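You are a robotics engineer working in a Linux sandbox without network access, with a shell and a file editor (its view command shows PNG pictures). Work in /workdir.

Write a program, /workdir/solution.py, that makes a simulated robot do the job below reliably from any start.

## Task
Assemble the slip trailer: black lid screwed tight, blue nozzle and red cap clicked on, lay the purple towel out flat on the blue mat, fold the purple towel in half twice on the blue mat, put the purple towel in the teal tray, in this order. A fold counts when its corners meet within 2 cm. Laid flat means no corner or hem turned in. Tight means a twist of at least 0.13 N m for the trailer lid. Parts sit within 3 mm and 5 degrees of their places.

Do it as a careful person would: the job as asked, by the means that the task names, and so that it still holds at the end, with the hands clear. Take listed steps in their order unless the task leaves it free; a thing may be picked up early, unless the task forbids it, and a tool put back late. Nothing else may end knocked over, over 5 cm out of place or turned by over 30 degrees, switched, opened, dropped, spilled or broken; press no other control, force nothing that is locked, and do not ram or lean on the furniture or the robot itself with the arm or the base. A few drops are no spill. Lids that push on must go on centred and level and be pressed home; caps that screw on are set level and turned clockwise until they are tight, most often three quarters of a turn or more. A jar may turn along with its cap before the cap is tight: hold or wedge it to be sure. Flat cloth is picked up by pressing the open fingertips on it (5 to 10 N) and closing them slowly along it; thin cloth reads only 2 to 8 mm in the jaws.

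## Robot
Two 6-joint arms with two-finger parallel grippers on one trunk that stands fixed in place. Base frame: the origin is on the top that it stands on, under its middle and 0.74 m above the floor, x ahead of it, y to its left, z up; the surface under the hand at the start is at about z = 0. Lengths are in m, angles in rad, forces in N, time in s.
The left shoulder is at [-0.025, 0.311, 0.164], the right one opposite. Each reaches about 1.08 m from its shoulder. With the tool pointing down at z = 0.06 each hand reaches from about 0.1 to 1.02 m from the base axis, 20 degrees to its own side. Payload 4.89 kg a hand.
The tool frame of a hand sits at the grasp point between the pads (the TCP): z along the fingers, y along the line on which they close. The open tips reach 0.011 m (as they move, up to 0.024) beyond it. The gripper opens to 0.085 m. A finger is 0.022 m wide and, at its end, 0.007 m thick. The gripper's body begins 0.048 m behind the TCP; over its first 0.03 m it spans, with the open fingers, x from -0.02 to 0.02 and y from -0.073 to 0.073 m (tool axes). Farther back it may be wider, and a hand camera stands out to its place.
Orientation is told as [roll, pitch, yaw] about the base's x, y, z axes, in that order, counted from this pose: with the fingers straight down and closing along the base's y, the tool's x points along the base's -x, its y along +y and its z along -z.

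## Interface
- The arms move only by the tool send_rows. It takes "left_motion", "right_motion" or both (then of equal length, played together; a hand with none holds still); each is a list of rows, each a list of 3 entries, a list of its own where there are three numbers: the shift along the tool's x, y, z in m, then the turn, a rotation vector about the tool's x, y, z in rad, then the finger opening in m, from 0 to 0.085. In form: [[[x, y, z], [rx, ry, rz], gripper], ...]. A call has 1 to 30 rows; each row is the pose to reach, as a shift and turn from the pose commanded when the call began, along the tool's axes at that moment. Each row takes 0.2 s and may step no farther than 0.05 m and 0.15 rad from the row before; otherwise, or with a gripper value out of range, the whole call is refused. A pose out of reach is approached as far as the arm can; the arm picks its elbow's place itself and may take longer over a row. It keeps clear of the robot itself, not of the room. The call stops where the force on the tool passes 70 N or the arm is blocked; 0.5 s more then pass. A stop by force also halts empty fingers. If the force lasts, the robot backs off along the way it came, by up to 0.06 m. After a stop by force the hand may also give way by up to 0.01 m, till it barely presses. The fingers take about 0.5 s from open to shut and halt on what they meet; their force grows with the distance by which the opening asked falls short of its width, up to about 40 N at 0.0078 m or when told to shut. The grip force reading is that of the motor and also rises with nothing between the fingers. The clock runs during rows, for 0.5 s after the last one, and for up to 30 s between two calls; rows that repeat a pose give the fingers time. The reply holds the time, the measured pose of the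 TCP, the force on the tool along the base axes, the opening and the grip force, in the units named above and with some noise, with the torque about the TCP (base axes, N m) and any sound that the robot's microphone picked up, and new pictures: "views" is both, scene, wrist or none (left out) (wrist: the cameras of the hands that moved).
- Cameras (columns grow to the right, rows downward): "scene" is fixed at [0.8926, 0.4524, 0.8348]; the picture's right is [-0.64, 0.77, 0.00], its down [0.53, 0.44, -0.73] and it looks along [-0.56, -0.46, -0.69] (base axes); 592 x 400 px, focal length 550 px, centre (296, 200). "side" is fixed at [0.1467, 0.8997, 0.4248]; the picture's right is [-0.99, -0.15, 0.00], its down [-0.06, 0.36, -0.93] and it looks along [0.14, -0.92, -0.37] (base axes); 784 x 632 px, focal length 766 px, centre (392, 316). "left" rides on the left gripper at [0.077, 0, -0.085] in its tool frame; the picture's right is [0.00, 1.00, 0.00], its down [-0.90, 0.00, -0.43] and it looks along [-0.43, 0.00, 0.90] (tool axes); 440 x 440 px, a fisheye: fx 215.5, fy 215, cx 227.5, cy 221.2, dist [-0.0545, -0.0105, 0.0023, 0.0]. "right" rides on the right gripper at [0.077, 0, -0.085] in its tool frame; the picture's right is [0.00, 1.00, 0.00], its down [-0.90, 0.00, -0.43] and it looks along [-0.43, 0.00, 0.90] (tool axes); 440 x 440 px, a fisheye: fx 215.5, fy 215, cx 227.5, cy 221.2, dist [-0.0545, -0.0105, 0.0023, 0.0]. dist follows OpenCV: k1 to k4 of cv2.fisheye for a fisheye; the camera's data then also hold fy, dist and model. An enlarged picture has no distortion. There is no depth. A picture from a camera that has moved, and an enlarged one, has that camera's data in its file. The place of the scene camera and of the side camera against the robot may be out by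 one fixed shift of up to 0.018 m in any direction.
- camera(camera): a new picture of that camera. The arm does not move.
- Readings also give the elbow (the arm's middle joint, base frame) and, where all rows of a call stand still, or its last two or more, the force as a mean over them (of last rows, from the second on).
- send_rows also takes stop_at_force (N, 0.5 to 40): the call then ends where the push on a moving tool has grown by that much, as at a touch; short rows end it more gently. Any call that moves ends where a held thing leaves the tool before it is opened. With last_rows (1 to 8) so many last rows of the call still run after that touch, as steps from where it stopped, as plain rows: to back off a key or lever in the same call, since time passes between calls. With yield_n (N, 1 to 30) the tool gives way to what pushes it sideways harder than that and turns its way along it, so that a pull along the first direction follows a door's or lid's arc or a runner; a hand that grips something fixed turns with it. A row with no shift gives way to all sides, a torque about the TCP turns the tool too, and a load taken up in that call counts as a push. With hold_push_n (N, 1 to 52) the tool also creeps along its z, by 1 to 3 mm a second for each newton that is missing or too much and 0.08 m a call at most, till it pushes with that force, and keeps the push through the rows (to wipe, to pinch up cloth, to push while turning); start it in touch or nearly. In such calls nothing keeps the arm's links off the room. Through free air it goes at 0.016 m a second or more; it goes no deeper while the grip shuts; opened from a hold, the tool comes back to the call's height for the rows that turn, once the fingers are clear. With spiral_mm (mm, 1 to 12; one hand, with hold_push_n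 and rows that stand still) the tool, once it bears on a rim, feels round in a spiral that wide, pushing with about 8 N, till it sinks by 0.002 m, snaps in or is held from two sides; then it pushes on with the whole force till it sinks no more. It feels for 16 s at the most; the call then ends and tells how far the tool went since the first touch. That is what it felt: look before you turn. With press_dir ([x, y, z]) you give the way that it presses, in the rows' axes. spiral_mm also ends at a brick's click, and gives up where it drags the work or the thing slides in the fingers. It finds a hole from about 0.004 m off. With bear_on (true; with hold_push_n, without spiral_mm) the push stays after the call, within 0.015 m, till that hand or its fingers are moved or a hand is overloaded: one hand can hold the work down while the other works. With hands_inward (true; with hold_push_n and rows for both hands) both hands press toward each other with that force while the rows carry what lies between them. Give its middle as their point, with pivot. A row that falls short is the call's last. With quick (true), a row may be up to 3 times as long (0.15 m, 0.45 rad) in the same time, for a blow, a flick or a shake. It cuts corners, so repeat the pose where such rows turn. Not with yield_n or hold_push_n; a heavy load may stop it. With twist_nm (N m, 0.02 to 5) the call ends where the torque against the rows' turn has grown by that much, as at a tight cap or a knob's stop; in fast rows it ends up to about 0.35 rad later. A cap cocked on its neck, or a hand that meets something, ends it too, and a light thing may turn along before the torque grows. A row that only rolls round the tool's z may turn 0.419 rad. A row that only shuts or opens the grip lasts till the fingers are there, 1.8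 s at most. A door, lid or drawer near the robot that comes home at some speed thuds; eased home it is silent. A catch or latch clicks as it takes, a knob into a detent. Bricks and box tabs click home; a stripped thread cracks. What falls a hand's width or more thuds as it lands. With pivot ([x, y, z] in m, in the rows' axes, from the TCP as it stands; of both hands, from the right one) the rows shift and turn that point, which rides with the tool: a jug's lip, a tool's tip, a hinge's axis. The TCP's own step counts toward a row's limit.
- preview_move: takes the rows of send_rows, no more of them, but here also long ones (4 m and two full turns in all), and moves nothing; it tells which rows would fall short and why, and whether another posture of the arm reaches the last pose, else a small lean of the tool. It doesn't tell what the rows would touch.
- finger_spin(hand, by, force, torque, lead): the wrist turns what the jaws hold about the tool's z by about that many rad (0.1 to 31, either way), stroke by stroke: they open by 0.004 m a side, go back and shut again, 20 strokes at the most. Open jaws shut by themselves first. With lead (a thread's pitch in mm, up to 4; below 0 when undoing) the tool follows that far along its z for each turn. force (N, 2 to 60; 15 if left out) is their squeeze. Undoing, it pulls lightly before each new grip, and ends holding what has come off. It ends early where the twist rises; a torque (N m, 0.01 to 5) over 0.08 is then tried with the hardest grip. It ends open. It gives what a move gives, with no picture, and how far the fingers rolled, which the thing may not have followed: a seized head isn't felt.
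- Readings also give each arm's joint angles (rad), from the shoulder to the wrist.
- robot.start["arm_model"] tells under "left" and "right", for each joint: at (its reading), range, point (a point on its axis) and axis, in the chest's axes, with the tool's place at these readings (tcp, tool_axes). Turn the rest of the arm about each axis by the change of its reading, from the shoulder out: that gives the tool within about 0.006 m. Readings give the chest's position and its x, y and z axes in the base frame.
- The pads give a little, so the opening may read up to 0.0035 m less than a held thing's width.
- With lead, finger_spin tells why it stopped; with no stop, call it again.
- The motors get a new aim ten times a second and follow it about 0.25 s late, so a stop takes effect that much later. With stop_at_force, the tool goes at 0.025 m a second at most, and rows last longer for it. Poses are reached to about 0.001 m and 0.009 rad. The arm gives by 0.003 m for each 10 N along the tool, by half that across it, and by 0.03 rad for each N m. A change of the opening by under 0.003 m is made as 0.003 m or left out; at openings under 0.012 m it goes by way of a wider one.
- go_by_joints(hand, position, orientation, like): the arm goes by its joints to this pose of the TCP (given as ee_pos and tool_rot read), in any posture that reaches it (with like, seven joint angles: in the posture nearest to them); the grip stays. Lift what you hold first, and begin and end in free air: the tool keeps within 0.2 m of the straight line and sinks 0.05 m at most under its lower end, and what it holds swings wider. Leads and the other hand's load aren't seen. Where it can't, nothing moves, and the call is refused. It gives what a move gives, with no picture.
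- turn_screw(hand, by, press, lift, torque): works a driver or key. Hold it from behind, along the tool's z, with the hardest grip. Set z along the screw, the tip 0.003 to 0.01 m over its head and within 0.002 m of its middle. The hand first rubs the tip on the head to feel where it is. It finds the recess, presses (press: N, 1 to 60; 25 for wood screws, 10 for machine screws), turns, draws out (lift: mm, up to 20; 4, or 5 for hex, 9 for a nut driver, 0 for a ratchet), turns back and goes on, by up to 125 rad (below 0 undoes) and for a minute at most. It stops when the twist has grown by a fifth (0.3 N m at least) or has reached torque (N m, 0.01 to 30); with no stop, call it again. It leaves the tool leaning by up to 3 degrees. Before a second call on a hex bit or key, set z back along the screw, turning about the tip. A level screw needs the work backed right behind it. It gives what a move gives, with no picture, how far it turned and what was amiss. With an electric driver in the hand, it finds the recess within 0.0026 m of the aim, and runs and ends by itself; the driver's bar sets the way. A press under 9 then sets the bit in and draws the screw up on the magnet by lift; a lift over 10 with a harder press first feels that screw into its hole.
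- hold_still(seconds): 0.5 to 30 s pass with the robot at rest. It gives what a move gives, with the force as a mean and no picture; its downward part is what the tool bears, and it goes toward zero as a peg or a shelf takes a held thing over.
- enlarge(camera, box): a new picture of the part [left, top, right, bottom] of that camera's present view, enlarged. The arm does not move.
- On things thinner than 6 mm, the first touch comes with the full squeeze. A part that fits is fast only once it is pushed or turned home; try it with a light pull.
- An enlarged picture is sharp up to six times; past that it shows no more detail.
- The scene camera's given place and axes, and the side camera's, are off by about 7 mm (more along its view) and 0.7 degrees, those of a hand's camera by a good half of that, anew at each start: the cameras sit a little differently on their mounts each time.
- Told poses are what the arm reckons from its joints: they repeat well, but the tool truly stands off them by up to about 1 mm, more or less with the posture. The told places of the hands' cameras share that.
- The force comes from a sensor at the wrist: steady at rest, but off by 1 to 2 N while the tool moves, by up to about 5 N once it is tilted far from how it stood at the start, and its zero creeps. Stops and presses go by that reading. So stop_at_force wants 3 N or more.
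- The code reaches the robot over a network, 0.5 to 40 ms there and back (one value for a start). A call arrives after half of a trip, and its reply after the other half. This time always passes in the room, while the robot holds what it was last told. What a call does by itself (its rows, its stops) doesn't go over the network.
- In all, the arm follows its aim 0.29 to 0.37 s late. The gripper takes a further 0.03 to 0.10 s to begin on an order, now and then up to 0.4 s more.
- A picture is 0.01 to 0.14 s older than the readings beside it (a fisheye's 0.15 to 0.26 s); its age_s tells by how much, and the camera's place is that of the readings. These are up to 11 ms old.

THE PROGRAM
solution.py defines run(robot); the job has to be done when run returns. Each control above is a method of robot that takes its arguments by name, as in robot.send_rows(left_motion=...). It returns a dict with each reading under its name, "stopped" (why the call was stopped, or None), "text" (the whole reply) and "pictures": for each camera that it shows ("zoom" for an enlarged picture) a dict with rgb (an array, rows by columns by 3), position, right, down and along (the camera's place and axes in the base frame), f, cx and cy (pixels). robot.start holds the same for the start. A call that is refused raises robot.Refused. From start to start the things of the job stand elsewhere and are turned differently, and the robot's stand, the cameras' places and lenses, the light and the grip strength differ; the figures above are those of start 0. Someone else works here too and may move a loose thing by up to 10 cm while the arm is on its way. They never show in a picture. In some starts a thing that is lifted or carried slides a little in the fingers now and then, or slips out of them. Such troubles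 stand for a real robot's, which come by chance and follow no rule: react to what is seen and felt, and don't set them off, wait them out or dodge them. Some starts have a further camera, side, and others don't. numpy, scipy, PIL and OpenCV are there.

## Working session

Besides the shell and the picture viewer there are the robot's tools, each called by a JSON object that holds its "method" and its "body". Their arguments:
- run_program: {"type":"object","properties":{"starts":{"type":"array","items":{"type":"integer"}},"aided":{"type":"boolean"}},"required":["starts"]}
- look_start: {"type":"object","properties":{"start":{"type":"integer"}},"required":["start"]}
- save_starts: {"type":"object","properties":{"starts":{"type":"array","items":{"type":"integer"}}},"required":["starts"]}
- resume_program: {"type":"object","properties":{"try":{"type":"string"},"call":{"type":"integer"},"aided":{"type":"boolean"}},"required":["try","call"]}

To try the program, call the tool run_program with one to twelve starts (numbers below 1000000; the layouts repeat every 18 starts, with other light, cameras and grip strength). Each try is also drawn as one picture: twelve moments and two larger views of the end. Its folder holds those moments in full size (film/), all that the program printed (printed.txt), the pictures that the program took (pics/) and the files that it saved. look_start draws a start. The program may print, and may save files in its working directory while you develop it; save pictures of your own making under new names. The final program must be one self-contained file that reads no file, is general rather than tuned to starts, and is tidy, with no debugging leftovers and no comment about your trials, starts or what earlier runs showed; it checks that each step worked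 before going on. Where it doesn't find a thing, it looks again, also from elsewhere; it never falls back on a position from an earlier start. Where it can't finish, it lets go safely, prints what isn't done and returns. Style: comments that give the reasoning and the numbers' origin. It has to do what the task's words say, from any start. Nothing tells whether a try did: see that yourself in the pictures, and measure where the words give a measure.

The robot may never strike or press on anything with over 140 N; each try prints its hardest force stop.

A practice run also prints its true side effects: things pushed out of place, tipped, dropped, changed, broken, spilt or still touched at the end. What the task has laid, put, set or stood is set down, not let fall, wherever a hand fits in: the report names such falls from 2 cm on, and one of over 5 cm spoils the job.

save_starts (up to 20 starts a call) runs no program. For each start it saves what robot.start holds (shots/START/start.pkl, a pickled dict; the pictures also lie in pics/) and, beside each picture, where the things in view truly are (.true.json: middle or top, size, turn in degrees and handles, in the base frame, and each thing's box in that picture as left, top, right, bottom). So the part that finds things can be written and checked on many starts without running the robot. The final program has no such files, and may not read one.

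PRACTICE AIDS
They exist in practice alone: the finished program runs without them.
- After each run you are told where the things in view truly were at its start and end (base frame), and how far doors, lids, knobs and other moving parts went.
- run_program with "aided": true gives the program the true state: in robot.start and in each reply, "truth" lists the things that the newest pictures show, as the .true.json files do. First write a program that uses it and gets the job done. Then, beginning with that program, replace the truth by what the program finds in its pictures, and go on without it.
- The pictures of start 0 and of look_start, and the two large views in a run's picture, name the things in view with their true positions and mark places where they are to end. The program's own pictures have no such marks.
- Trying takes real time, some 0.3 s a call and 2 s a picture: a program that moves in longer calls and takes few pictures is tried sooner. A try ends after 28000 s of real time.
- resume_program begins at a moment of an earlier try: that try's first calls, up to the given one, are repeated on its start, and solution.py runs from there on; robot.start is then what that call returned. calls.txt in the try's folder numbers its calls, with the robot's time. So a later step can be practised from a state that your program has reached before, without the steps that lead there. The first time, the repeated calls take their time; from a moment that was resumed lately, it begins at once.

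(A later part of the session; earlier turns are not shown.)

```bash
cd /workdir && ls && wc -l fin/*.py && cat b.sh && cat exp/f4.py && cat fin/i_towel.py
```

```text
__pycache__
an_flat.py
an_flip.py
b.sh
exp
fin
last.sh
layouts.py
lg.sh
lib.py
mont.py
off.py
pics
q.sh
runs
shots
solution.py
src
start0
sum.sh
topmap.py
v
  108 fin/a_geometry.py
  212 fin/b_arms.py
  187 fin/c_views.py
  137 fin/d_shapes.py
   52 fin/dev.py
  190 fin/e_table.py
  249 fin/f_parts.py
  267 fin/g_trailer.py
  199 fin/h_cloth.py
  200 fin/i_towel.py
   29 fin/y_survey.py
 1830 total
#!/bin/bash
# b.sh EXPFILE ['JSON variants']: library + dev harness + experiment -> solution.py
cd /workdir; cat fin/[a-y]_*.py fin/dev.py $1 > solution.py; cat fin/[a-y]_*.py fin/dev.py > lib.py; rm -rf exp/claimed; mkdir exp/claimed; echo "${2:-[0]}" > exp/queue.json; python3 -m py_compile solution.py; date
V={}
def corner_views(W,hand,c,ahead,yaw):
    for off in (-0.012*ahead,0.04*ahead+0.03*left_of(ahead)):
        W.hover(hand,c+off,0.25,yaw); W.eyes.close(hand,flat(c)-0.015*(ahead+left_of(ahead))+0.02*UP,0.05)
def run(robot):
    r=Spy(robot); a=Arms(r); e=Eyes(a); T=Table(a,e); W=Towel(T); V.update(claim())
    try:
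        survey(T); say('SURVEY',T.mat,T.tray,{s.name:p.centre for s,p in T.parts.items()},e.mount); T.trailer_top=0.124
        r.tag='flat'; o=W.lay_out(); show(o); C,t=rel(r,'flat'); d=lambda i,j:round(1e3*norm(C[i]-C[j]))
        print('FLAT',r.n,'diag',d(0,2),d(1,3),t['lies_open'],t['top_z'])
        r.tag='f1'; o=W.fold_first(o); show(o); C,t=rel(r,'f1'); print('F1',r.n,1e3*(C[2]-C[3]),1e3*(C[1]-C[0]))
        r.tag='f2'; o=W.fold_second(o); show(o); stack(r,'F2'); r.tag='f2c'; corner_views(W,LEFT,o.corners[2],X,0)
        r.tag='tray'; o=W.put_in_tray(o); show(o); stack(r,'TRAY',T.tray.yaw-math.pi/2)
        r.tag='trc'; corner_views(W,RIGHT,o.corners[3],toward(T.tray.yaw-math.pi/2),0)
    except Exception: print(traceback.format_exc()[-400:])
# ---------------------------------------------------------------------------------------------
# Laying the towel out, folding it, and putting it in the tray
# ---------------------------------------------------------------------------------------------

class Towel(Cloth):
    @property
    def origin(self):
        """The mat's middle, or as near it as leaves the left hand room in front of its base."""
        return vec(max(self.table.mat.x, 0.4), min(self.table.mat.y, 0.145), 0)

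    # -- laying it out --

    def trail(self, tip, pointing):
        """Hang the towel from the left hand by this tip and draw it out over the mat. Return the
        tip that then trails behind, and where it points."""
        arms, origin = self.arms, self.origin
        self.pinch({LEFT: ridge_at(tip - 0.02 * pointing, heading(pointing))}, top=0.03)
        self.carry({LEFT: Pose(origin + vec(-0.06, 0.03, 0.52), arms.pose(LEFT).R)})
        self.carry({LEFT: Pose(origin + vec(0, -0.15, 0.52), down(math.pi / 2))})
        self.to_height([LEFT], 0.47)
        start = arms.pose(LEFT)
        self.sweep({LEFT: lambda s: Pose(start.p + vec(0, 0.39 * s, -0.36 * s**1.2), start.R)}, 4)
        arms.travel(RIGHT, Pose(origin + vec(0, -0.16, 0.25), down(-math.pi / 2)), 0.04)
        return self.outline(self.eyes.wide(RIGHT)).farthest_from(arms.pose(LEFT).p)

    def take_diagonal(self):
        """Get two opposite corners into the hands.

        Whatever point the towel hangs by, its lowest point is a corner. If that lies a whole
        diagonal away, the hand has a corner too; if not, it starts anew with the one found."""
        heap = self.look(LEFT, self.table.mat.centre, 0.4)
        offsets = heap.points - heap.centre  # far left is where the left hand gets at it best
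        tip, pointing = heap.tip(norm(offsets) + 0.3 * offsets @ toward(0.5))
        for _ in range(3):
            say('TIP', tip, pointing)
            tip, pointing = self.trail(tip, pointing)
            span = norm(tip - tips_of(self.arms.pose(LEFT)))
            say('TRAIL', tip, pointing, span)
            if span > DIAGONAL - 0.058:
                return self.pinch({RIGHT: ridge_at(tip - 0.022 * pointing, heading(pointing))})
            self.to_height([LEFT], 0.04, 0.03 * Y)
            self.release([LEFT])
            self.park(RIGHT)
        raise Trouble("no corner of the towel was found")

    def take_long_side(self):
        """Laid down by its diagonal, the towel shows its two other corners as peaks. The right
        hand changes over to the one that shares a long side with the left hand's corner."""
        arms, origin = self.arms, self.origin
        self.carry({LEFT: Pose(origin + vec(0.17, 0.22, 0.3), down(math.pi / 2)),
                    RIGHT: Pose(origin + vec(0.17, -0.215, 0.3), down(-math.pi / 2))})
        self.to_height(HANDS, 0.235)
        self.to_height(HANDS, 0.035, -0.24 * X, seconds=3)
        held = flat(arms.pose(LEFT).p) + 0.02 * Y
        self.release([RIGHT])
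        arms.travel(RIGHT, Pose(origin + vec(0.05, -0.08, 0.25), down(-0.5)))
        outline = self.outline(self.eyes.wide(RIGHT), LAYER)
        expected = held + TOWEL_LENGTH / DIAGONAL * vec(TOWEL_WIDTH, -TOWEL_LENGTH, 0)
        near = norm(outline.points - expected) < 0.08
        if not near.any():
            raise Trouble("the towel shows no third corner")
        peak, _ = outline.tip(np.where(near, outline.points @ toward(-0.2), -1))
        hem = unit(peak - held)
        say('PEAK', peak, expected, norm(peak - held))
        self.pinch({RIGHT: Pinch(peak - 0.014 * hem - 0.006 * left_of(hem), left_of(hem), heading(hem), layers=1)})

    def lay_out(self):
        self.park(RIGHT)
        self.take_diagonal()
        self.take_long_side()
        middle = vec(self.table.mat.x - 0.125, self.origin[1] + 0.01, 0.34)
        self.carry({LEFT: Pose(middle + 0.176 * Y + 0.012 * X, down(math.pi / 4)),
                    RIGHT: Pose(middle - 0.176 * Y, down(-math.pi / 2))})
        self.to_height(HANDS, 0.29)
        self.lay(HANDS, 0.3 * X, 0.022, brush=0.45)
        self.release(HANDS)
        return self.check_flat()

    def spread(self, hand, tip, pointing):
        """A hard pinch can leave a corner rolled up like a cone. Fingers that open on it undo that."""
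        arms, across = self.arms, left_of(pointing)
        above = Pinch(tip - 0.022 * pointing + 0.012 * across, across, heading(pointing), 0.024).pose(0.03)
        arms.travel(hand, above, 0.024)
        arms.settle(hand, above, 0.001)
        arms.touch(hand, 0.04)
        arms.send({hand: [(arms.pose(hand), gap) for gap in (0.024, 0.024, *np.arange(0.03, 0.061, 0.006), 0.06)]},
                  hold_push_n=8)
        arms.shift([hand], 0.1 * UP, seconds=1.2)

    def check_flat(self):
        for _ in range(3):
            self.park(RIGHT)
            outline = self.look(LEFT, vec(self.table.mat.x + 0.06, self.origin[1], 0), 0.38)
            angles, tips = [], []
            for corner in outline.corners:
                view, near = self.corner_view(LEFT, corner, LAYER / 2)
                outward = unit(corner - outline.centre)
                tip, first, second = near.hems(near.points @ outward, 0.02)
                angles.append(math.degrees(math.acos(first @ second)))
                tips.append((flat(view.on_level(view.project(tip + LAYER / 2 * UP), 0.025)), -unit(first + second)))
            say('ANGLES', np.round(angles), outline.blunt)
            worst = int(np.argmin(angles))
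            if angles[worst] > 62:
                return outline
            hand = LEFT if worst in (1, 2) else RIGHT
            self.park(LEFT if hand == RIGHT else RIGHT)
            self.spread(hand, *tips[worst])
        raise Trouble("a corner of the towel stays rolled up")

    # -- folding --

    def fold_first(self, outline):
        """Lift the towel by both ends of its short middle line, so that it folds itself as it
        hangs, and lay it down again toward the right."""
        near, far = (outline.corners[k:k + 2].mean(axis=0) for k in (0, 2))
        along, mat = unit(far - near), self.table.mat
        self.pinch({LEFT: ridge_at(near + 0.014 * along, heading(along)),
                    RIGHT: ridge_at(far - 0.014 * along, heading(along))})
        self.to_height(HANDS, 0.235)
        # Where both arms reach it at ease, and where it is on the mat after either fold.
        place = vec(mat.x - 0.033, np.clip(mat.y - 0.06, -0.03, 0.11), 0)
        half = (norm(far - near) / 2 - 0.014) * X
        self.carry({RIGHT: Pose(place + vec(0, 0.16, 0.225) + half, down()),
                    LEFT: Pose(place + vec(0, 0.16, 0.225) - half, down())})
        self.lay(HANDS, -0.26 * Y, 0.011, roll=V.get('kroll', 0.8))
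        self.release(HANDS)
        self.park(RIGHT)
        return self.look(LEFT, place + 0.03 * Y, 0.33, layers=2)

    def fold_second(self, outline):
        """Take both layers at the near end with both hands and turn them over onto the far end."""
        arms, (crease, corner, far, _) = self.arms, outline.corners
        ahead, hem = unit(far - corner), unit(crease - corner)
        self.hover(LEFT, corner + 0.04 * ahead, 0.26, -math.pi / 2)
        corner = self.reach(LEFT, corner, LAYER, -ahead, left_of(ahead))
        far = self.reach(LEFT, far, LAYER, ahead, left_of(ahead))
        say('REACH', corner, far)
        ahead = unit(far - corner)
        across = -left_of(ahead)
        spots = {LEFT: corner + 0.025 * across, RIGHT: outline.corners[1] + 0.172 * hem}
        self.pinch({hand: Pinch(spots[hand] - V.get('out', 4) * 1e-3 * ahead, -ahead, heading(side * across), 0.056, 0.12, 2)
                    for hand, side in ((LEFT, 1), (RIGHT, -1))}, top=0.026)

        def turning(hand, start, s):
            foot = flat(tips_of(start))
            span = V.get('aim', 227) * 1e-3 - (foot + spots[hand] - 2 * corner) @ ahead
            place = (foot + ahead * span * (1 - math.cos(math.pi * s)) / 2
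                     + UP * (0.006 + 0.032 * s + 0.42 * span * math.sin(math.pi * s)))
            return with_tips_at(place, leaning(ahead, (0.12 + V.get('froll', 0.9)) * s) @ start.R)

        say('FLIP', [(tips_of(arms.pose(hand)) - corner) @ ahead for hand in HANDS], ahead)
        self.sweep({hand: functools.partial(turning, hand, arms.pose(hand)) for hand in HANDS}, 6)
        arms.send({hand: [(raised(arms.pose(hand), 0.006), 0.03)] * 2 for hand in HANDS})
        arms.shift(HANDS, 0.07 * ahead + 0.03 * UP, seconds=2)
        arms.shift(HANDS, 0.1 * UP)
        self.park(RIGHT)
        return self.look(LEFT, far + 0.06 * across - 0.04 * ahead, 0.26, layers=4)

    # -- into the tray --

    def find_tray(self, view):
        if not self.table.note_tray(view):
            if not any(map(self.table.note_tray, self.table.search_views())):
                raise Trouble("the tray is nowhere to be seen")

    def put_in_tray(self, outline):
        """Hung by the short side where its four hems lie, the layers cannot slide on each other."""
        arms, table = self.arms, self.table
        _, near, far, crease = outline.corners
        outward, length = left_of(unit(far - near)), norm(far - crease)
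        self.park(LEFT)
        spot = far - 0.057 * unit(far - near)
        self.pinch({RIGHT: Pinch(spot + 0.007 * outward, outward, heading(far - near), V.get('g', 0.072), V.get('roll', 0.4), 4)}, top=0.03)
        start = arms.pose(RIGHT)
        length -= (spot - tips_of(start)) @ outward
        self.sweep({RIGHT: lambda s: Pose(start.p - outward * (length - 0.03) * s
                                          + UP * (length + 0.02) * math.sin(s * math.pi / 2), start.R)}, 3)
        say('LIFTED', arms.gap(RIGHT), arms.reply['right_finger_force'])
        high = length + table.trailer_top + 0.06
        self.to_height([RIGHT], high + TIPS)

        def over_tray(height):
            axis = toward(table.tray.yaw)
            place = table.tray.corner(-1, 0) + 0.021 * axis - 0.012 * left_of(axis)
            return with_tips_at(place + height * UP, turn((table.tray.yaw - heading(outward)) * UP) @ start.R)

        self.sweep({RIGHT: round_the_base(RIGHT, arms.pose(RIGHT), over_tray(high))}, 6)
        table.note_tray(self.eyes.wide(RIGHT))
        self.carry({RIGHT: over_tray(high)})
        self.carry({RIGHT: over_tray(length + 0.04)})
        axis = toward(table.tray.yaw)
        self.lay([RIGHT], (length + 0.008) * axis, 0.04, seconds=4.4, brush=0.4)
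        # The finger that lies on the towel stays where it is.
        pose = arms.pose(RIGHT)
        opening = leaning(axis, V.get('roll', 0.4)) @ axis
        arms.send({RIGHT: [(Pose(pose.p + opening * (gap - 0.02) / 2, pose.R), gap) for gap in (0.035, 0.05, 0.065, 0.08, 0.08)]})
        arms.shift([RIGHT], 0.12 * UP + 0.03 * axis)
        return self.look(RIGHT, table.tray.centre + 0.06 * axis, 0.3, layers=4)
```

```bash
cd /workdir && cat fin/h_cloth.py && cat fin/dev.py
```

```text
# ---------------------------------------------------------------------------------------------
# Seeing and holding the towel
# ---------------------------------------------------------------------------------------------

TOWEL_LENGTH, TOWEL_WIDTH, LAYER = 0.395, 0.276, 0.006  # measured in pictures of it lying flat
DIAGONAL = math.hypot(TOWEL_LENGTH, TOWEL_WIDTH)
CLOTH_PUSH = 10  # N; with less the pads slide over a corner instead of gathering it
TIPS = fingertip(0.008)


class Outline:
    """The towel's outline, as points in order."""

    def __init__(self, points):
        self.points = flat(points)
        moments = cv2.moments(points[:, :2].astype(np.float32))
        self.area = moments["m00"]
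        self.centre = vec(moments["m10"], moments["m01"], 0) / self.area

    def hems(self, score, length):
        """The point that scores highest, and the directions in which the outline leaves it."""
        tip = self.points[np.argmax(score)]
        ring = np.roll(self.points, -np.argmax(score), axis=0) - tip
        ring = ring[norm(ring) > length]
        return tip, unit(ring[0]), unit(ring[-1])

    def tip(self, score):
        """The point that scores highest, and the direction in which the cloth points there."""
        tip, first, second = self.hems(score, 0.035)
        return tip, -unit(first + second)

    def farthest_from(self, point):
        return self.tip(norm(self.points - flat(point)))

    def corners(self):
        """Near right, near left, far left, far right: where lines through the four sides meet."""
        box = Rectangle.around(self.points)
        ahead = toward((box.yaw + math.pi / 4) % (math.pi / 2) - math.pi / 4)
        lines = []
        for outward in (-left_of(ahead), -ahead, left_of(ahead), ahead):
            out, along = ((self.points - box.centre) @ axis for axis in (outward, left_of(outward)))
            side = self.points[(out > 0) & (abs(along) < 0.75 * along.max())]
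            dx, dy, x, y = cv2.fitLine(side[:, :2].astype(np.float32) * 1000, cv2.DIST_HUBER, 0, 0.01, 0.001)[:, 0]
            lines.append(np.cross(vec(x / 1000, y / 1000, 1), vec(dx, dy, 0)))
        crossing = np.cross(lines, np.roll(lines, -1, axis=0))
        return flat(crossing / crossing[:, 2:])

    @property
    def sides(self):
        """The lengths of the near, left, far and right side."""
        return norm(np.roll(self.corners, -1, axis=0) - self.corners)

    @property
    def blunt(self):
        """For each corner, how far the cloth stays short of it."""
        return norm(self.points - self.corners[:, None]).min(axis=1)


def tips_of(pose):
    return pose.p + TIPS * pose.R[:, 2]


def with_tips_at(point, R):
    return Pose(point - TIPS * R[:, 2], R)


class Pinch(namedtuple("Pinch", "outer outward yaw gap roll layers", defaults=(0.04, 0.0, 0))):
    """A way to take cloth. One fingertip comes down at `outer`, the other `gap` further inward; a
    `roll` lowers the outer one. With `layers`, the inner finger stays while the outer one sweeps
    that many hems up to it. Without, both gather a ridge midway."""

    def pose(self, height):
        R = leaning(self.outward, self.roll) @ down(self.yaw)
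        middle = flat(self.outer) + self.gap / 2 * self.inward + height * UP
        return Pose(middle - fingertip(self.gap) * R[:, 2], R)

    @property
    def inward(self):
        return leaning(self.outward, self.roll) @ -self.outward

    def closing(self, pose):
        gaps = (self.gap, self.gap, *np.arange(self.gap - 0.007, 0.0119, -0.007), 0, 0)
        creep = self.inward / 2 if self.layers else 0 * X
        return [(Pose(pose.p + creep * (self.gap - max(gap, 0.004 * self.layers)), pose.R), gap)
                for gap in gaps]


def ridge_at(point, yaw):
    """The pinch that raises a ridge at this point, running along `yaw`."""
    across = left_of(toward(yaw))
    return Pinch(point + 0.02 * across, across, yaw)


class Cloth:
    """Both hands' work with the towel."""

    def __init__(self, table):
        self.table, self.arms, self.eyes = table, table.arms, table.eyes

    def outline(self, view, height=LAYER / 2):
        for pixels in patches(cleaned(is_towel(view), 1), 300):
            outline = Outline(view.on_level(pixels, height))
            if self.table.holds(outline.centre) and outline.area > 0.008:
                return outline
        raise Trouble("the towel is not to be seen")

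    def park(self, *hands):
        for hand in hands:
            self.arms.travel(hand, PARKED[hand], OPEN)

    def hover(self, hand, point, height, yaw=0.0):
        """Bring the hand's camera `height` straight above `point`."""
        R = down(yaw)
        self.arms.travel(hand, Pose(flat(point) + height * UP - R @ CAMERA_PLACE, R), OPEN)

    def look(self, hand, point, height, layers=1):
        self.hover(hand, point, height)
        return self.outline(self.eyes.wide(hand), LAYER * (layers - 0.5))

    def corner_view(self, hand, corner, height):
        """An enlarged picture of a corner that lies this high, and the outline in it."""
        view = self.eyes.close(hand, flat(corner) + height * UP, 0.055)
        for pixels in patches(cleaned(is_towel(view), 2), 3000):
            return view, Outline(view.on_level(pixels, height))
        raise Trouble("a corner of the towel is not where it should be")

    def reach(self, hand, corner, height, *directions):
        """The corner of the box, with these axes, that just holds all layers at this corner."""
        points = self.corner_view(hand, corner, height)[1].points
        near = points[norm(points - corner) <= max(0.035, norm(points - corner).min())]
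        return sum(direction * (near @ direction).max() for direction in directions)

    def pinch(self, pinches, top=0.015):
        """Take the cloth, whose upper side lies under `top`."""
        arms = self.arms
        for hand, pinch in pinches.items():
            arms.travel(hand, pinch.pose(0.08 + top), pinch.gap)
        arms.move({hand: pinch.pose(top) for hand, pinch in pinches.items()}, seconds=1.2)
        for hand, pinch in pinches.items():
            arms.settle(hand, pinch.pose(top), 0.001)
            arms.touch(hand, top + 0.01)
        for group in [pinches] if all(pinch.layers for pinch in pinches.values()) else pinches:
            hands = group if group is pinches else [group]
            closing = {hand: pinches[hand].closing(arms.pose(hand)) for hand in hands}
            if arms.send(closing, hold_push_n=CLOTH_PUSH):
                arms.grip(hands, 0, 0)  # a stop halts the fingers
        say('PINCH', [(arms.gap(hand), arms.reply[hand + '_finger_force']) for hand in pinches])
        self.check(pinches)

    def check(self, hands):
        """Shut on nothing, the fingers read under 1 mm; on one layer they read 4 mm."""
        for hand in hands:
            if self.arms.gap(hand) < 0.002:
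                raise Trouble(f"the {hand} hand has no hold of the towel")

    def sweep(self, ways, seconds):
        self.arms.follow(ways, seconds=seconds)
        self.check(ways)

    def carry(self, goals, seconds=1.2):
        """At 0.13 m and 0.45 rad a second on average, which hardly sets the towel swinging."""
        starts = {hand: self.arms.pose(hand) for hand in goals}
        for hand, goal in goals.items():
            seconds = max(seconds, norm(goal.p - starts[hand].p) / 0.13,
                          norm(turn_between(starts[hand].R, goal.R)) / 0.45)
        self.sweep({hand: between(starts[hand], goal) for hand, goal in goals.items()}, seconds)

    def to_height(self, hands, height, offset=np.zeros(3), seconds=1.2):
        poses = {hand: self.arms.pose(hand) for hand in hands}
        self.carry({hand: Pose(flat(pose.p) + offset + height * UP, pose.R)
                    for hand, pose in poses.items()}, seconds)

    def lay(self, hands, run, height, roll=0.0, seconds=5.6, brush=0.3):
        """Lay the hanging cloth down behind the hands as they move by `run` and sink to `height`.

        They sink late, so that the free end brushes the table and trails instead of tucking under.
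        A `roll` bends the held end the other way while the free end lands: two layers that bend
        only one way slide 10 mm along each other."""
        starts = {hand: self.arms.pose(hand) for hand in hands}

        def leaned(start, offset, angle):
            return with_tips_at(tips_of(start) + offset, leaning(unit(run), angle) @ start.R)

        def laying(start, s):
            sunk = min(1.0, s / 0.9)
            drop = (tips_of(start)[2] - height) * (brush * sunk + (1 - brush) * sunk**2.2)
            return leaned(start, s * run - drop * UP, roll * (1 - smooth((s - 0.54) / 0.46)))

        if roll:
            self.sweep({hand: lambda s, start=start: leaned(start, 0, s * roll)
                        for hand, start in starts.items()}, roll / 0.4)
        self.sweep({hand: functools.partial(laying, start) for hand, start in starts.items()}, seconds)

    def release(self, hands):
        self.arms.grip(hands, 0.04, 0.04)
        self.arms.shift(hands, 0.15 * UP)


# ---- development harness (not part of the final program) ----
import pickle, os, json, re, time, traceback
np.set_printoptions(precision=4, suppress=True, linewidth=200)
_LOG=None
def say(*a):
    global _LOG
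    _LOG=_LOG or open('log.txt','w'); print(*a,file=_LOG,flush=True)
class Spy:
    def __init__(s,r): s.r=r; s.start=r.start; s.Refused=r.Refused; s.n=0; s.truth={t['name']:t for t in r.start.get('truth',[])}; s.tag=''; s.last=r.start; s.keep=True
    def __getattr__(s,name):
        def f(**kw):
            s.n+=1
            try: o=getattr(s.r,name)(**kw)
            except s.Refused as e: say(s.n,name,'REFUSED',e); raise
            for t in o.get('truth',[]) or []: s.truth[t['name']]=t
            opts={k:(v if not k.endswith('_motion') else len(v)) for k,v in kw.items()}
            if name in('camera','enlarge'):
                pic=next(iter(o['pictures'].values())); say(s.n,name,opts,s.tag)
                if s.keep: os.makedirs('d',exist_ok=True); pickle.dump(dict(pic=pic,cam=kw['camera'],tag=s.tag,truth=dict(s.truth),seen=[t['name'] for t in o.get('truth',[]) or []],last={k:v for k,v in s.last.items() if k not in('pictures','text','arm_model')}),open('d/%03d.pkl'%s.n,'wb'))
            elif name=='preview_move': say(s.n,'preview',o['text'][:200].replace('\n',' '))
            else:
                s.last=o
                for h in [h for h in HANDS if h+'_motion' in kw] or ([kw['hand']] if 'hand' in kw else []):
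                    say(s.n,h[0],'t',o['time'],o[h+'_ee_pos'],o[h+'_tool_rot'],'F',o[h+'_contact_force'],'T',o[h+'_torque'],'gap',o[h+'_finger_gap'],o[h+'_finger_force'],{k:v for k,v in opts.items() if not k.endswith('_motion')} or '')
                x=[l[:260] for l in o['text'].split('\n') if not re.match(r'(left_|right_|chest|time|left joints|right joints)',l)]
                if x: say('    >>',x)
            return o
        return f
def claim():
    Q=json.load(open('/workdir/exp/queue.json'))
    for k,v in enumerate(Q):
        try: os.mkdir('/workdir/exp/claimed/%d'%k)
        except OSError: continue
        print('VARIANT',v); return v
    print('VARIANT last',Q[-1]); return Q[-1]
def restore(T,run):
    l=[l for l in open('/workdir/runs/%s/log.txt'%run) if l.startswith('SURVEY')][0].replace('np.float64','')
    T.mat,T.tray=[Rectangle(*[float(x) for x in re.findall(r'=\(?(-?[\d.e-]+)',m)]) for m in re.findall(r'Rectangle\((.*?width=\(?[\d.]+)',l)]
    for h in HANDS: T.eyes.mount[h]=np.array([float(x) for x in re.search(r"'%s': array\(\[([^\]]*)\]"%h,l).group(1).split(',')])
    T.trailer_top=0.124
def rel(r,tag):
    t=r.truth['purple towel']; C=np.array(t['own_corners'])
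    say('TRUTH',tag,C.tolist(),t['lies_open'],t['top_z']); return C,t
def show(o): say('OUTLINE',o.corners.round(4).tolist(),o.sides,o.blunt,round(o.area,4))
def stack(r,tag,yaw=0.0):
    C,t=rel(r,tag); D=C[:,None]-C[None]; R=turn(-yaw*UP)
    print(tag,r.n,' '.join(n+str(np.round(1e3*R@(C[i]-C[3])).astype(int).tolist()).replace(' ','') for n,i in (('B',2),('C',1),('D',0))),'xy %.1f'%(1e3*norm(D[...,:2]).max()),'top',t['top_z'])
def side_view(W,point,radius=0.09,frm=Y,dist=0.16,hand=LEFT,lean=0.75):
    """hand camera low, looking at point from direction frm"""
    a=W.arms; R=leaning(frm,lean)@down(heading(-frm))
    R=leaning(frm,lean)@down(heading(-frm)); p=Pose(flat(point)+dist*frm+0.05*UP-R@CAMERA_PLACE,R)
    p=at_least(p,0.05); a.travel(hand,p,OPEN,0.15); return W.eyes.close(hand,point,radius)
```

```bash
cd /workdir && cat fin/a_geometry.py fin/b_arms.py
```

```text
import contextlib
import functools
import itertools
import math
import re
from collections import namedtuple

import cv2
import numpy as np
from scipy.optimize import least_squares
from scipy.spatial.transform import Rotation


class Trouble(Exception):
    """A step cannot be finished; the text says why."""


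class OutOfReach(Trouble):
    """No way was found to a pose, and nothing has moved."""


# ---------------------------------------------------------------------------------------------
# Geometry
# ---------------------------------------------------------------------------------------------

X, Y, UP = np.eye(3)
FINGERS_DOWN = np.diag([-1.0, 1.0, -1.0])  # the tool's axes at roll = pitch = yaw = 0
Pose = namedtuple("Pose", "p R")  # place of the TCP; the tool's axes as columns


def vec(*numbers):
    return np.array(numbers, float)


def norm(v):
    return np.linalg.norm(v, axis=-1)


def unit(v):
    return v / norm(v)[..., None]


def flat(v):
    return v * vec(1, 1, 0)


def left_of(v):
    return np.cross(UP, v)


def heading(v):
    return math.atan2(v[1], v[0])


def toward(angle):
    return vec(math.cos(angle), math.sin(angle), 0)


def turn(rotation_vector):
    return Rotation.from_rotvec(rotation_vector).as_matrix()


def turn_between(first, second):
    """The rotation vector, in the first frame's axes, that leads to the second frame."""
    return Rotation.from_matrix(first.T @ second).as_rotvec()


def down(yaw=0.0):
    """Fingers straight down. The hand's camera then stands on the side opposite to `yaw`."""
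    return turn(yaw * UP) @ FINGERS_DOWN


def leaning(direction, angle):
    """The rotation that leans the wrist toward `direction`, about the fingertips."""
    return turn(left_of(direction) * angle)


def smooth(s):
    s = min(1.0, max(0.0, s))
    return s * s * (3 - 2 * s)


class Rectangle(namedtuple("Rectangle", "x y yaw length width")):
    """A level rectangle whose length runs along `yaw`."""

    @property
    def centre(self):
        return vec(self.x, self.y, 0)

    def corner(self, along, across):
        axis = toward(self.yaw)
        return self.centre + (along * self.length * axis + across * self.width * left_of(axis)) / 2

    def outside(self, points):
        """Distance of the points from the outline, below zero inside."""
        axis = toward(self.yaw)
        offset = points - self.centre
        over = np.stack([abs(offset @ axis) - self.length / 2,
                         abs(offset @ left_of(axis)) - self.width / 2], -1)
        return norm(np.maximum(over, 0)) + np.minimum(over.max(-1), 0)

    @classmethod
    def around(cls, points):
        (x, y), (a, b), degrees = cv2.minAreaRect(points[:, :2].astype(np.float32))
        yaw = math.radians(degrees) + (0 if a >= b else math.pi / 2)
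        return cls(x, y, (yaw + math.pi / 2) % math.pi - math.pi / 2, max(a, b), min(a, b))


# ---------------------------------------------------------------------------------------------
# The arms
# ---------------------------------------------------------------------------------------------

LEFT, RIGHT = HANDS = ("left", "right")
OPEN = 0.085
ROW_TIME, ROW_SHIFT, ROW_TURN, CALL_ROWS = 0.2, 0.049, 0.148, 30  # just inside send_rows' limits
TRAVEL_HEIGHT = 0.2  # of the TCP: the fingertips clear the assembled trailer by 0.04 m

# Link lengths, read off robot.start["arm_model"]. The left arm is the right one's mirror image.
SHOULDER = vec(0.06, -0.42, 0.164)
UPPER_ARM, FOREARM, WRIST_SIDE, WRIST_LINK, HAND_LENGTH = 0.425, 0.392, 0.134, 0.1, 0.2423
MIRROR = {RIGHT: vec(1, 1, 1), LEFT: vec(1, -1, 1)}
ROLL_RANGE = 3.0  # the last joint ends at 3.05 rad either way


def fingertip(gap):
    """How far the tips reach beyond the TCP: the fingers swing on links 0.0575 m long."""
    return math.sqrt(0.0575**2 - (gap / 2 - 0.0055) ** 2) - 0.033


def arm_joints(hand, pose):
    """The six joint angles for a pose, elbow up, or None if it is out of reach."""
    x, z = pose.R[:, 0] * MIRROR[hand], pose.R[:, 2] * MIRROR[hand]
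    wrist = pose.p * MIRROR[hand] - HAND_LENGTH * z - SHOULDER
    radius = norm(flat(wrist))
    if radius <= WRIST_SIDE:
        return None
    base = heading(wrist) - math.asin(WRIST_SIDE / radius)
    ahead, side = toward(base), left_of(toward(base))
    link = unit(np.cross(z, side))
    end = wrist - WRIST_LINK * link
    out, up = end @ ahead, end[2]
    bend = (out**2 + up**2 - UPPER_ARM**2 - FOREARM**2) / (2 * UPPER_ARM * FOREARM)
    if abs(bend) > 1:
        return None
    elbow = math.acos(bend)
    lift = math.atan2(out, up) - math.atan2(FOREARM * math.sin(elbow), UPPER_ARM + FOREARM * bend)
    return vec(base, lift, elbow, math.atan2(link[2], link @ ahead), math.acos(z @ side),
               math.atan2(-x @ np.cross(z, link), -x @ link))


def arm_shape(hand, joints):
    """The tool's pose for these joint angles, and the middles of the three wrist joints."""
    base, lift, elbow, pitch, swing, roll = joints
    ahead, side = toward(base), left_of(toward(base))
    end = SHOULDER + sum(length * (math.sin(angle) * ahead + math.cos(angle) * UP)
                         for length, angle in ((UPPER_ARM, lift), (FOREARM, lift + elbow)))
    link = math.cos(pitch) * ahead + math.sin(pitch) * UP
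    z = math.sin(swing) * np.cross(side, link) + math.cos(swing) * side
    x = -math.cos(roll) * link - math.sin(roll) * np.cross(z, link)
    wrists = end + np.cumsum([0 * side, WRIST_SIDE * side, WRIST_LINK * link], axis=0)
    x, z, wrists = x * MIRROR[hand], z * MIRROR[hand], wrists * MIRROR[hand]
    return Pose(wrists[2] + HAND_LENGTH * z, np.column_stack([x, np.cross(z, x), z])), wrists


def between(first, second):
    """The straight way from one pose to another, as a function of s from 0 to 1."""
    spin = turn_between(first.R, second.R)
    return lambda s: Pose(first.p + s * (second.p - first.p), first.R @ turn(s * spin))


def round_the_base(hand, first, second):
    """A way that keeps its distance from the arm's base and the wrist joints within range."""
    joints = [arm_joints(hand, pose) for pose in (first, second)]
    if joints[0] is None or joints[1] is None:
        return between(first, second)
    base = flat(SHOULDER * MIRROR[hand])
    polar = [vec(heading(p - base), norm(flat(p - base)), p[2]) for p in (first.p, second.p)]

    def way(s):
        angle, radius, height = polar[0] + s * (polar[1] - polar[0])
        pose, _ = arm_shape(hand, joints[0] + s * (joints[1] - joints[0]))
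        return Pose(base + radius * toward(angle) + height * UP, pose.R)

    return way


def raised(pose, by):
    return Pose(pose.p + by * UP, pose.R)


def backed(pose, by):
    return Pose(pose.p - by * pose.R[:, 2], pose.R)


def at_least(pose, height):
    return raised(pose, max(0.0, height - pose.p[2]))


class Arms:
    """Moves in the base frame, turned into rows; holds the newest readings."""

    def __init__(self, robot):
        self.robot = robot
        self.reply = robot.start
        self.snaps = 0  # how many the microphone has picked up
        self.opening = {hand: 0.0 if self.reply[hand + "_finger_force"] > 10
                        else min(OPEN, self.gap(hand)) for hand in HANDS}

    def pose(self, hand):
        axes = Rotation.from_euler("xyz", self.reply[hand + "_tool_rot"]).as_matrix()
        return Pose(vec(*self.reply[hand + "_ee_pos"]), axes @ FINGERS_DOWN)

    def gap(self, hand):
        return self.reply[hand + "_finger_gap"]

    def load(self, hand):
        """The force with which the hand presses down."""
        return self.reply[hand + "_contact_force"][2]

    def note(self, reply):
        self.reply = reply
        self.snaps += bool(re.search("heard:.*(snap|click)", reply["text"]))
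        return reply["stopped"]

    def wait(self, seconds=0.5):
        self.note(self.robot.hold_still(seconds=seconds))

    def rows(self, hand, track):
        now = self.pose(hand)
        turns = np.array([turn_between(now.R, pose.R) for pose, _ in track])
        for before, spin in zip(turns, turns[1:]):
            if norm(spin - before) > math.pi:  # past half a turn: keep going the same way round
                spin *= 1 - 2 * math.pi / norm(spin)
        # The wrist sticks up to 0.009 rad off its aim. Correcting that only shifts the tool.
        turns *= norm(turns).max() > 0.013
        return [[(now.R.T @ (pose.p - now.p)).tolist(), spin.tolist(), float(gap)]
                for (pose, gap), spin in zip(track, turns)]

    def send(self, tracks, **options):
        """One call. `tracks` holds a (pose, opening) for each row of each hand."""
        motions = {hand + "_motion": self.rows(hand, track) for hand, track in tracks.items()}
        self.opening.update({hand: track[-1][1] for hand, track in tracks.items()})
        return self.note(self.robot.send_rows(**motions, **options))

    def roll(self, hand, angle, step=0.4, **options):
        """Turn about the tool's own axis: clockwise, seen from above, with the fingers down."""
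        count = math.ceil(abs(angle) / step)
        rows = [[[0, 0, 0], [0, 0, angle * (k + 1) / count], float(self.opening[hand])]
                for k in range(count)]
        return self.note(self.robot.send_rows(**{hand + "_motion": rows}, **options))

    def follow(self, ways, gap=None, seconds=0.0, eased=True):
        """Play the hands' ways together through free air, in as few rows as the limits allow."""
        count = max(1, round(seconds / ROW_TIME))
        while True:
            times = np.linspace(0, 1, count + 1)
            times = (1 - np.cos(math.pi * times)) / 2 if eased else times
            poses = {hand: [way(s) for s in times] for hand, way in ways.items()}
            worst = max(max(norm(b.p - a.p) / ROW_SHIFT, norm(turn_between(a.R, b.R)) / ROW_TURN)
                        for track in poses.values() for a, b in zip(track, track[1:]))
            if worst <= 0.97:
                break
            count = max(count + 1, math.ceil(count * worst))
        for rows in np.array_split(np.arange(1, count + 1), math.ceil(count / CALL_ROWS)):
            tracks = {hand: [(poses[hand][k], self.opening[hand] if gap is None else gap)
                             for k in rows] for hand in ways}
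            stopped = self.send(tracks)
            # A pose out of reach stops nothing, so the place reached is checked as well.
            short = max(norm(self.pose(hand).p - tracks[hand][-1][0].p) for hand in ways)
            if stopped or short > 0.02:
                raise Trouble(f"a move ended early ({stopped or 'out of reach'})")

    def move(self, goals, gap=None, seconds=0.0):
        self.follow({hand: between(self.pose(hand), goal) for hand, goal in goals.items()},
                    gap, seconds)

    def shift(self, hands, offset, gap=None, seconds=0.0):
        self.move({hand: Pose(self.pose(hand).p + offset, self.pose(hand).R) for hand in hands},
                  gap, seconds)

    def settle(self, hand, goal, tolerance=0.0005):
        """Long moves end a millimetre or two off; short ones take that out."""
        for _ in range(3):
            if norm(self.pose(hand).p - goal.p) < tolerance:
                return
            self.move({hand: goal}, seconds=0.4)

    def travel(self, hand, goal, gap=None, height=TRAVEL_HEIGHT):
        """Straight up to `height`, round to above the goal, and straight down to it."""
        start = self.pose(hand)
        if start.p[2] < height - 0.005:
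            self.move({hand: at_least(start, height)})
        self.follow({hand: round_the_base(hand, self.pose(hand), at_least(goal, height))}, gap)
        if goal.p[2] < height:
            self.move({hand: goal})

    def grip(self, hands, *gaps):
        """Take the fingers through these openings, a row each, where the hands stand."""
        self.send({hand: [(self.pose(hand), gap) for gap in gaps] for hand in hands})

    def touch(self, hand, depth, force=3.0, step=0.004):
        """Sink by `depth` at the most; tell whether the hand met something on the way."""
        start = self.pose(hand)
        count = min(CALL_ROWS, math.ceil(depth / step))
        track = [(raised(start, -depth * (k + 1) / count), self.opening[hand])
                 for k in range(count)]
        return bool(self.send({hand: track}, stop_at_force=force))

    def reaches(self, hand, goal, height=TRAVEL_HEIGHT, deeper=0.0):
        """Whether the robot finds travel()'s way, and a bit deeper, clear of its own body."""
        way = round_the_base(hand, at_least(self.pose(hand), height), at_least(goal, height))
        poses = [*map(way, np.linspace(0, 1, 9)), raised(goal, -deeper)]
        track = [(pose, self.opening[hand]) for pose in poses]
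        try:
            reply = self.robot.preview_move(**{hand + "_motion": self.rows(hand, track)})
        except self.robot.Refused:
            return False
        return "fall short" not in reply["text"]
```

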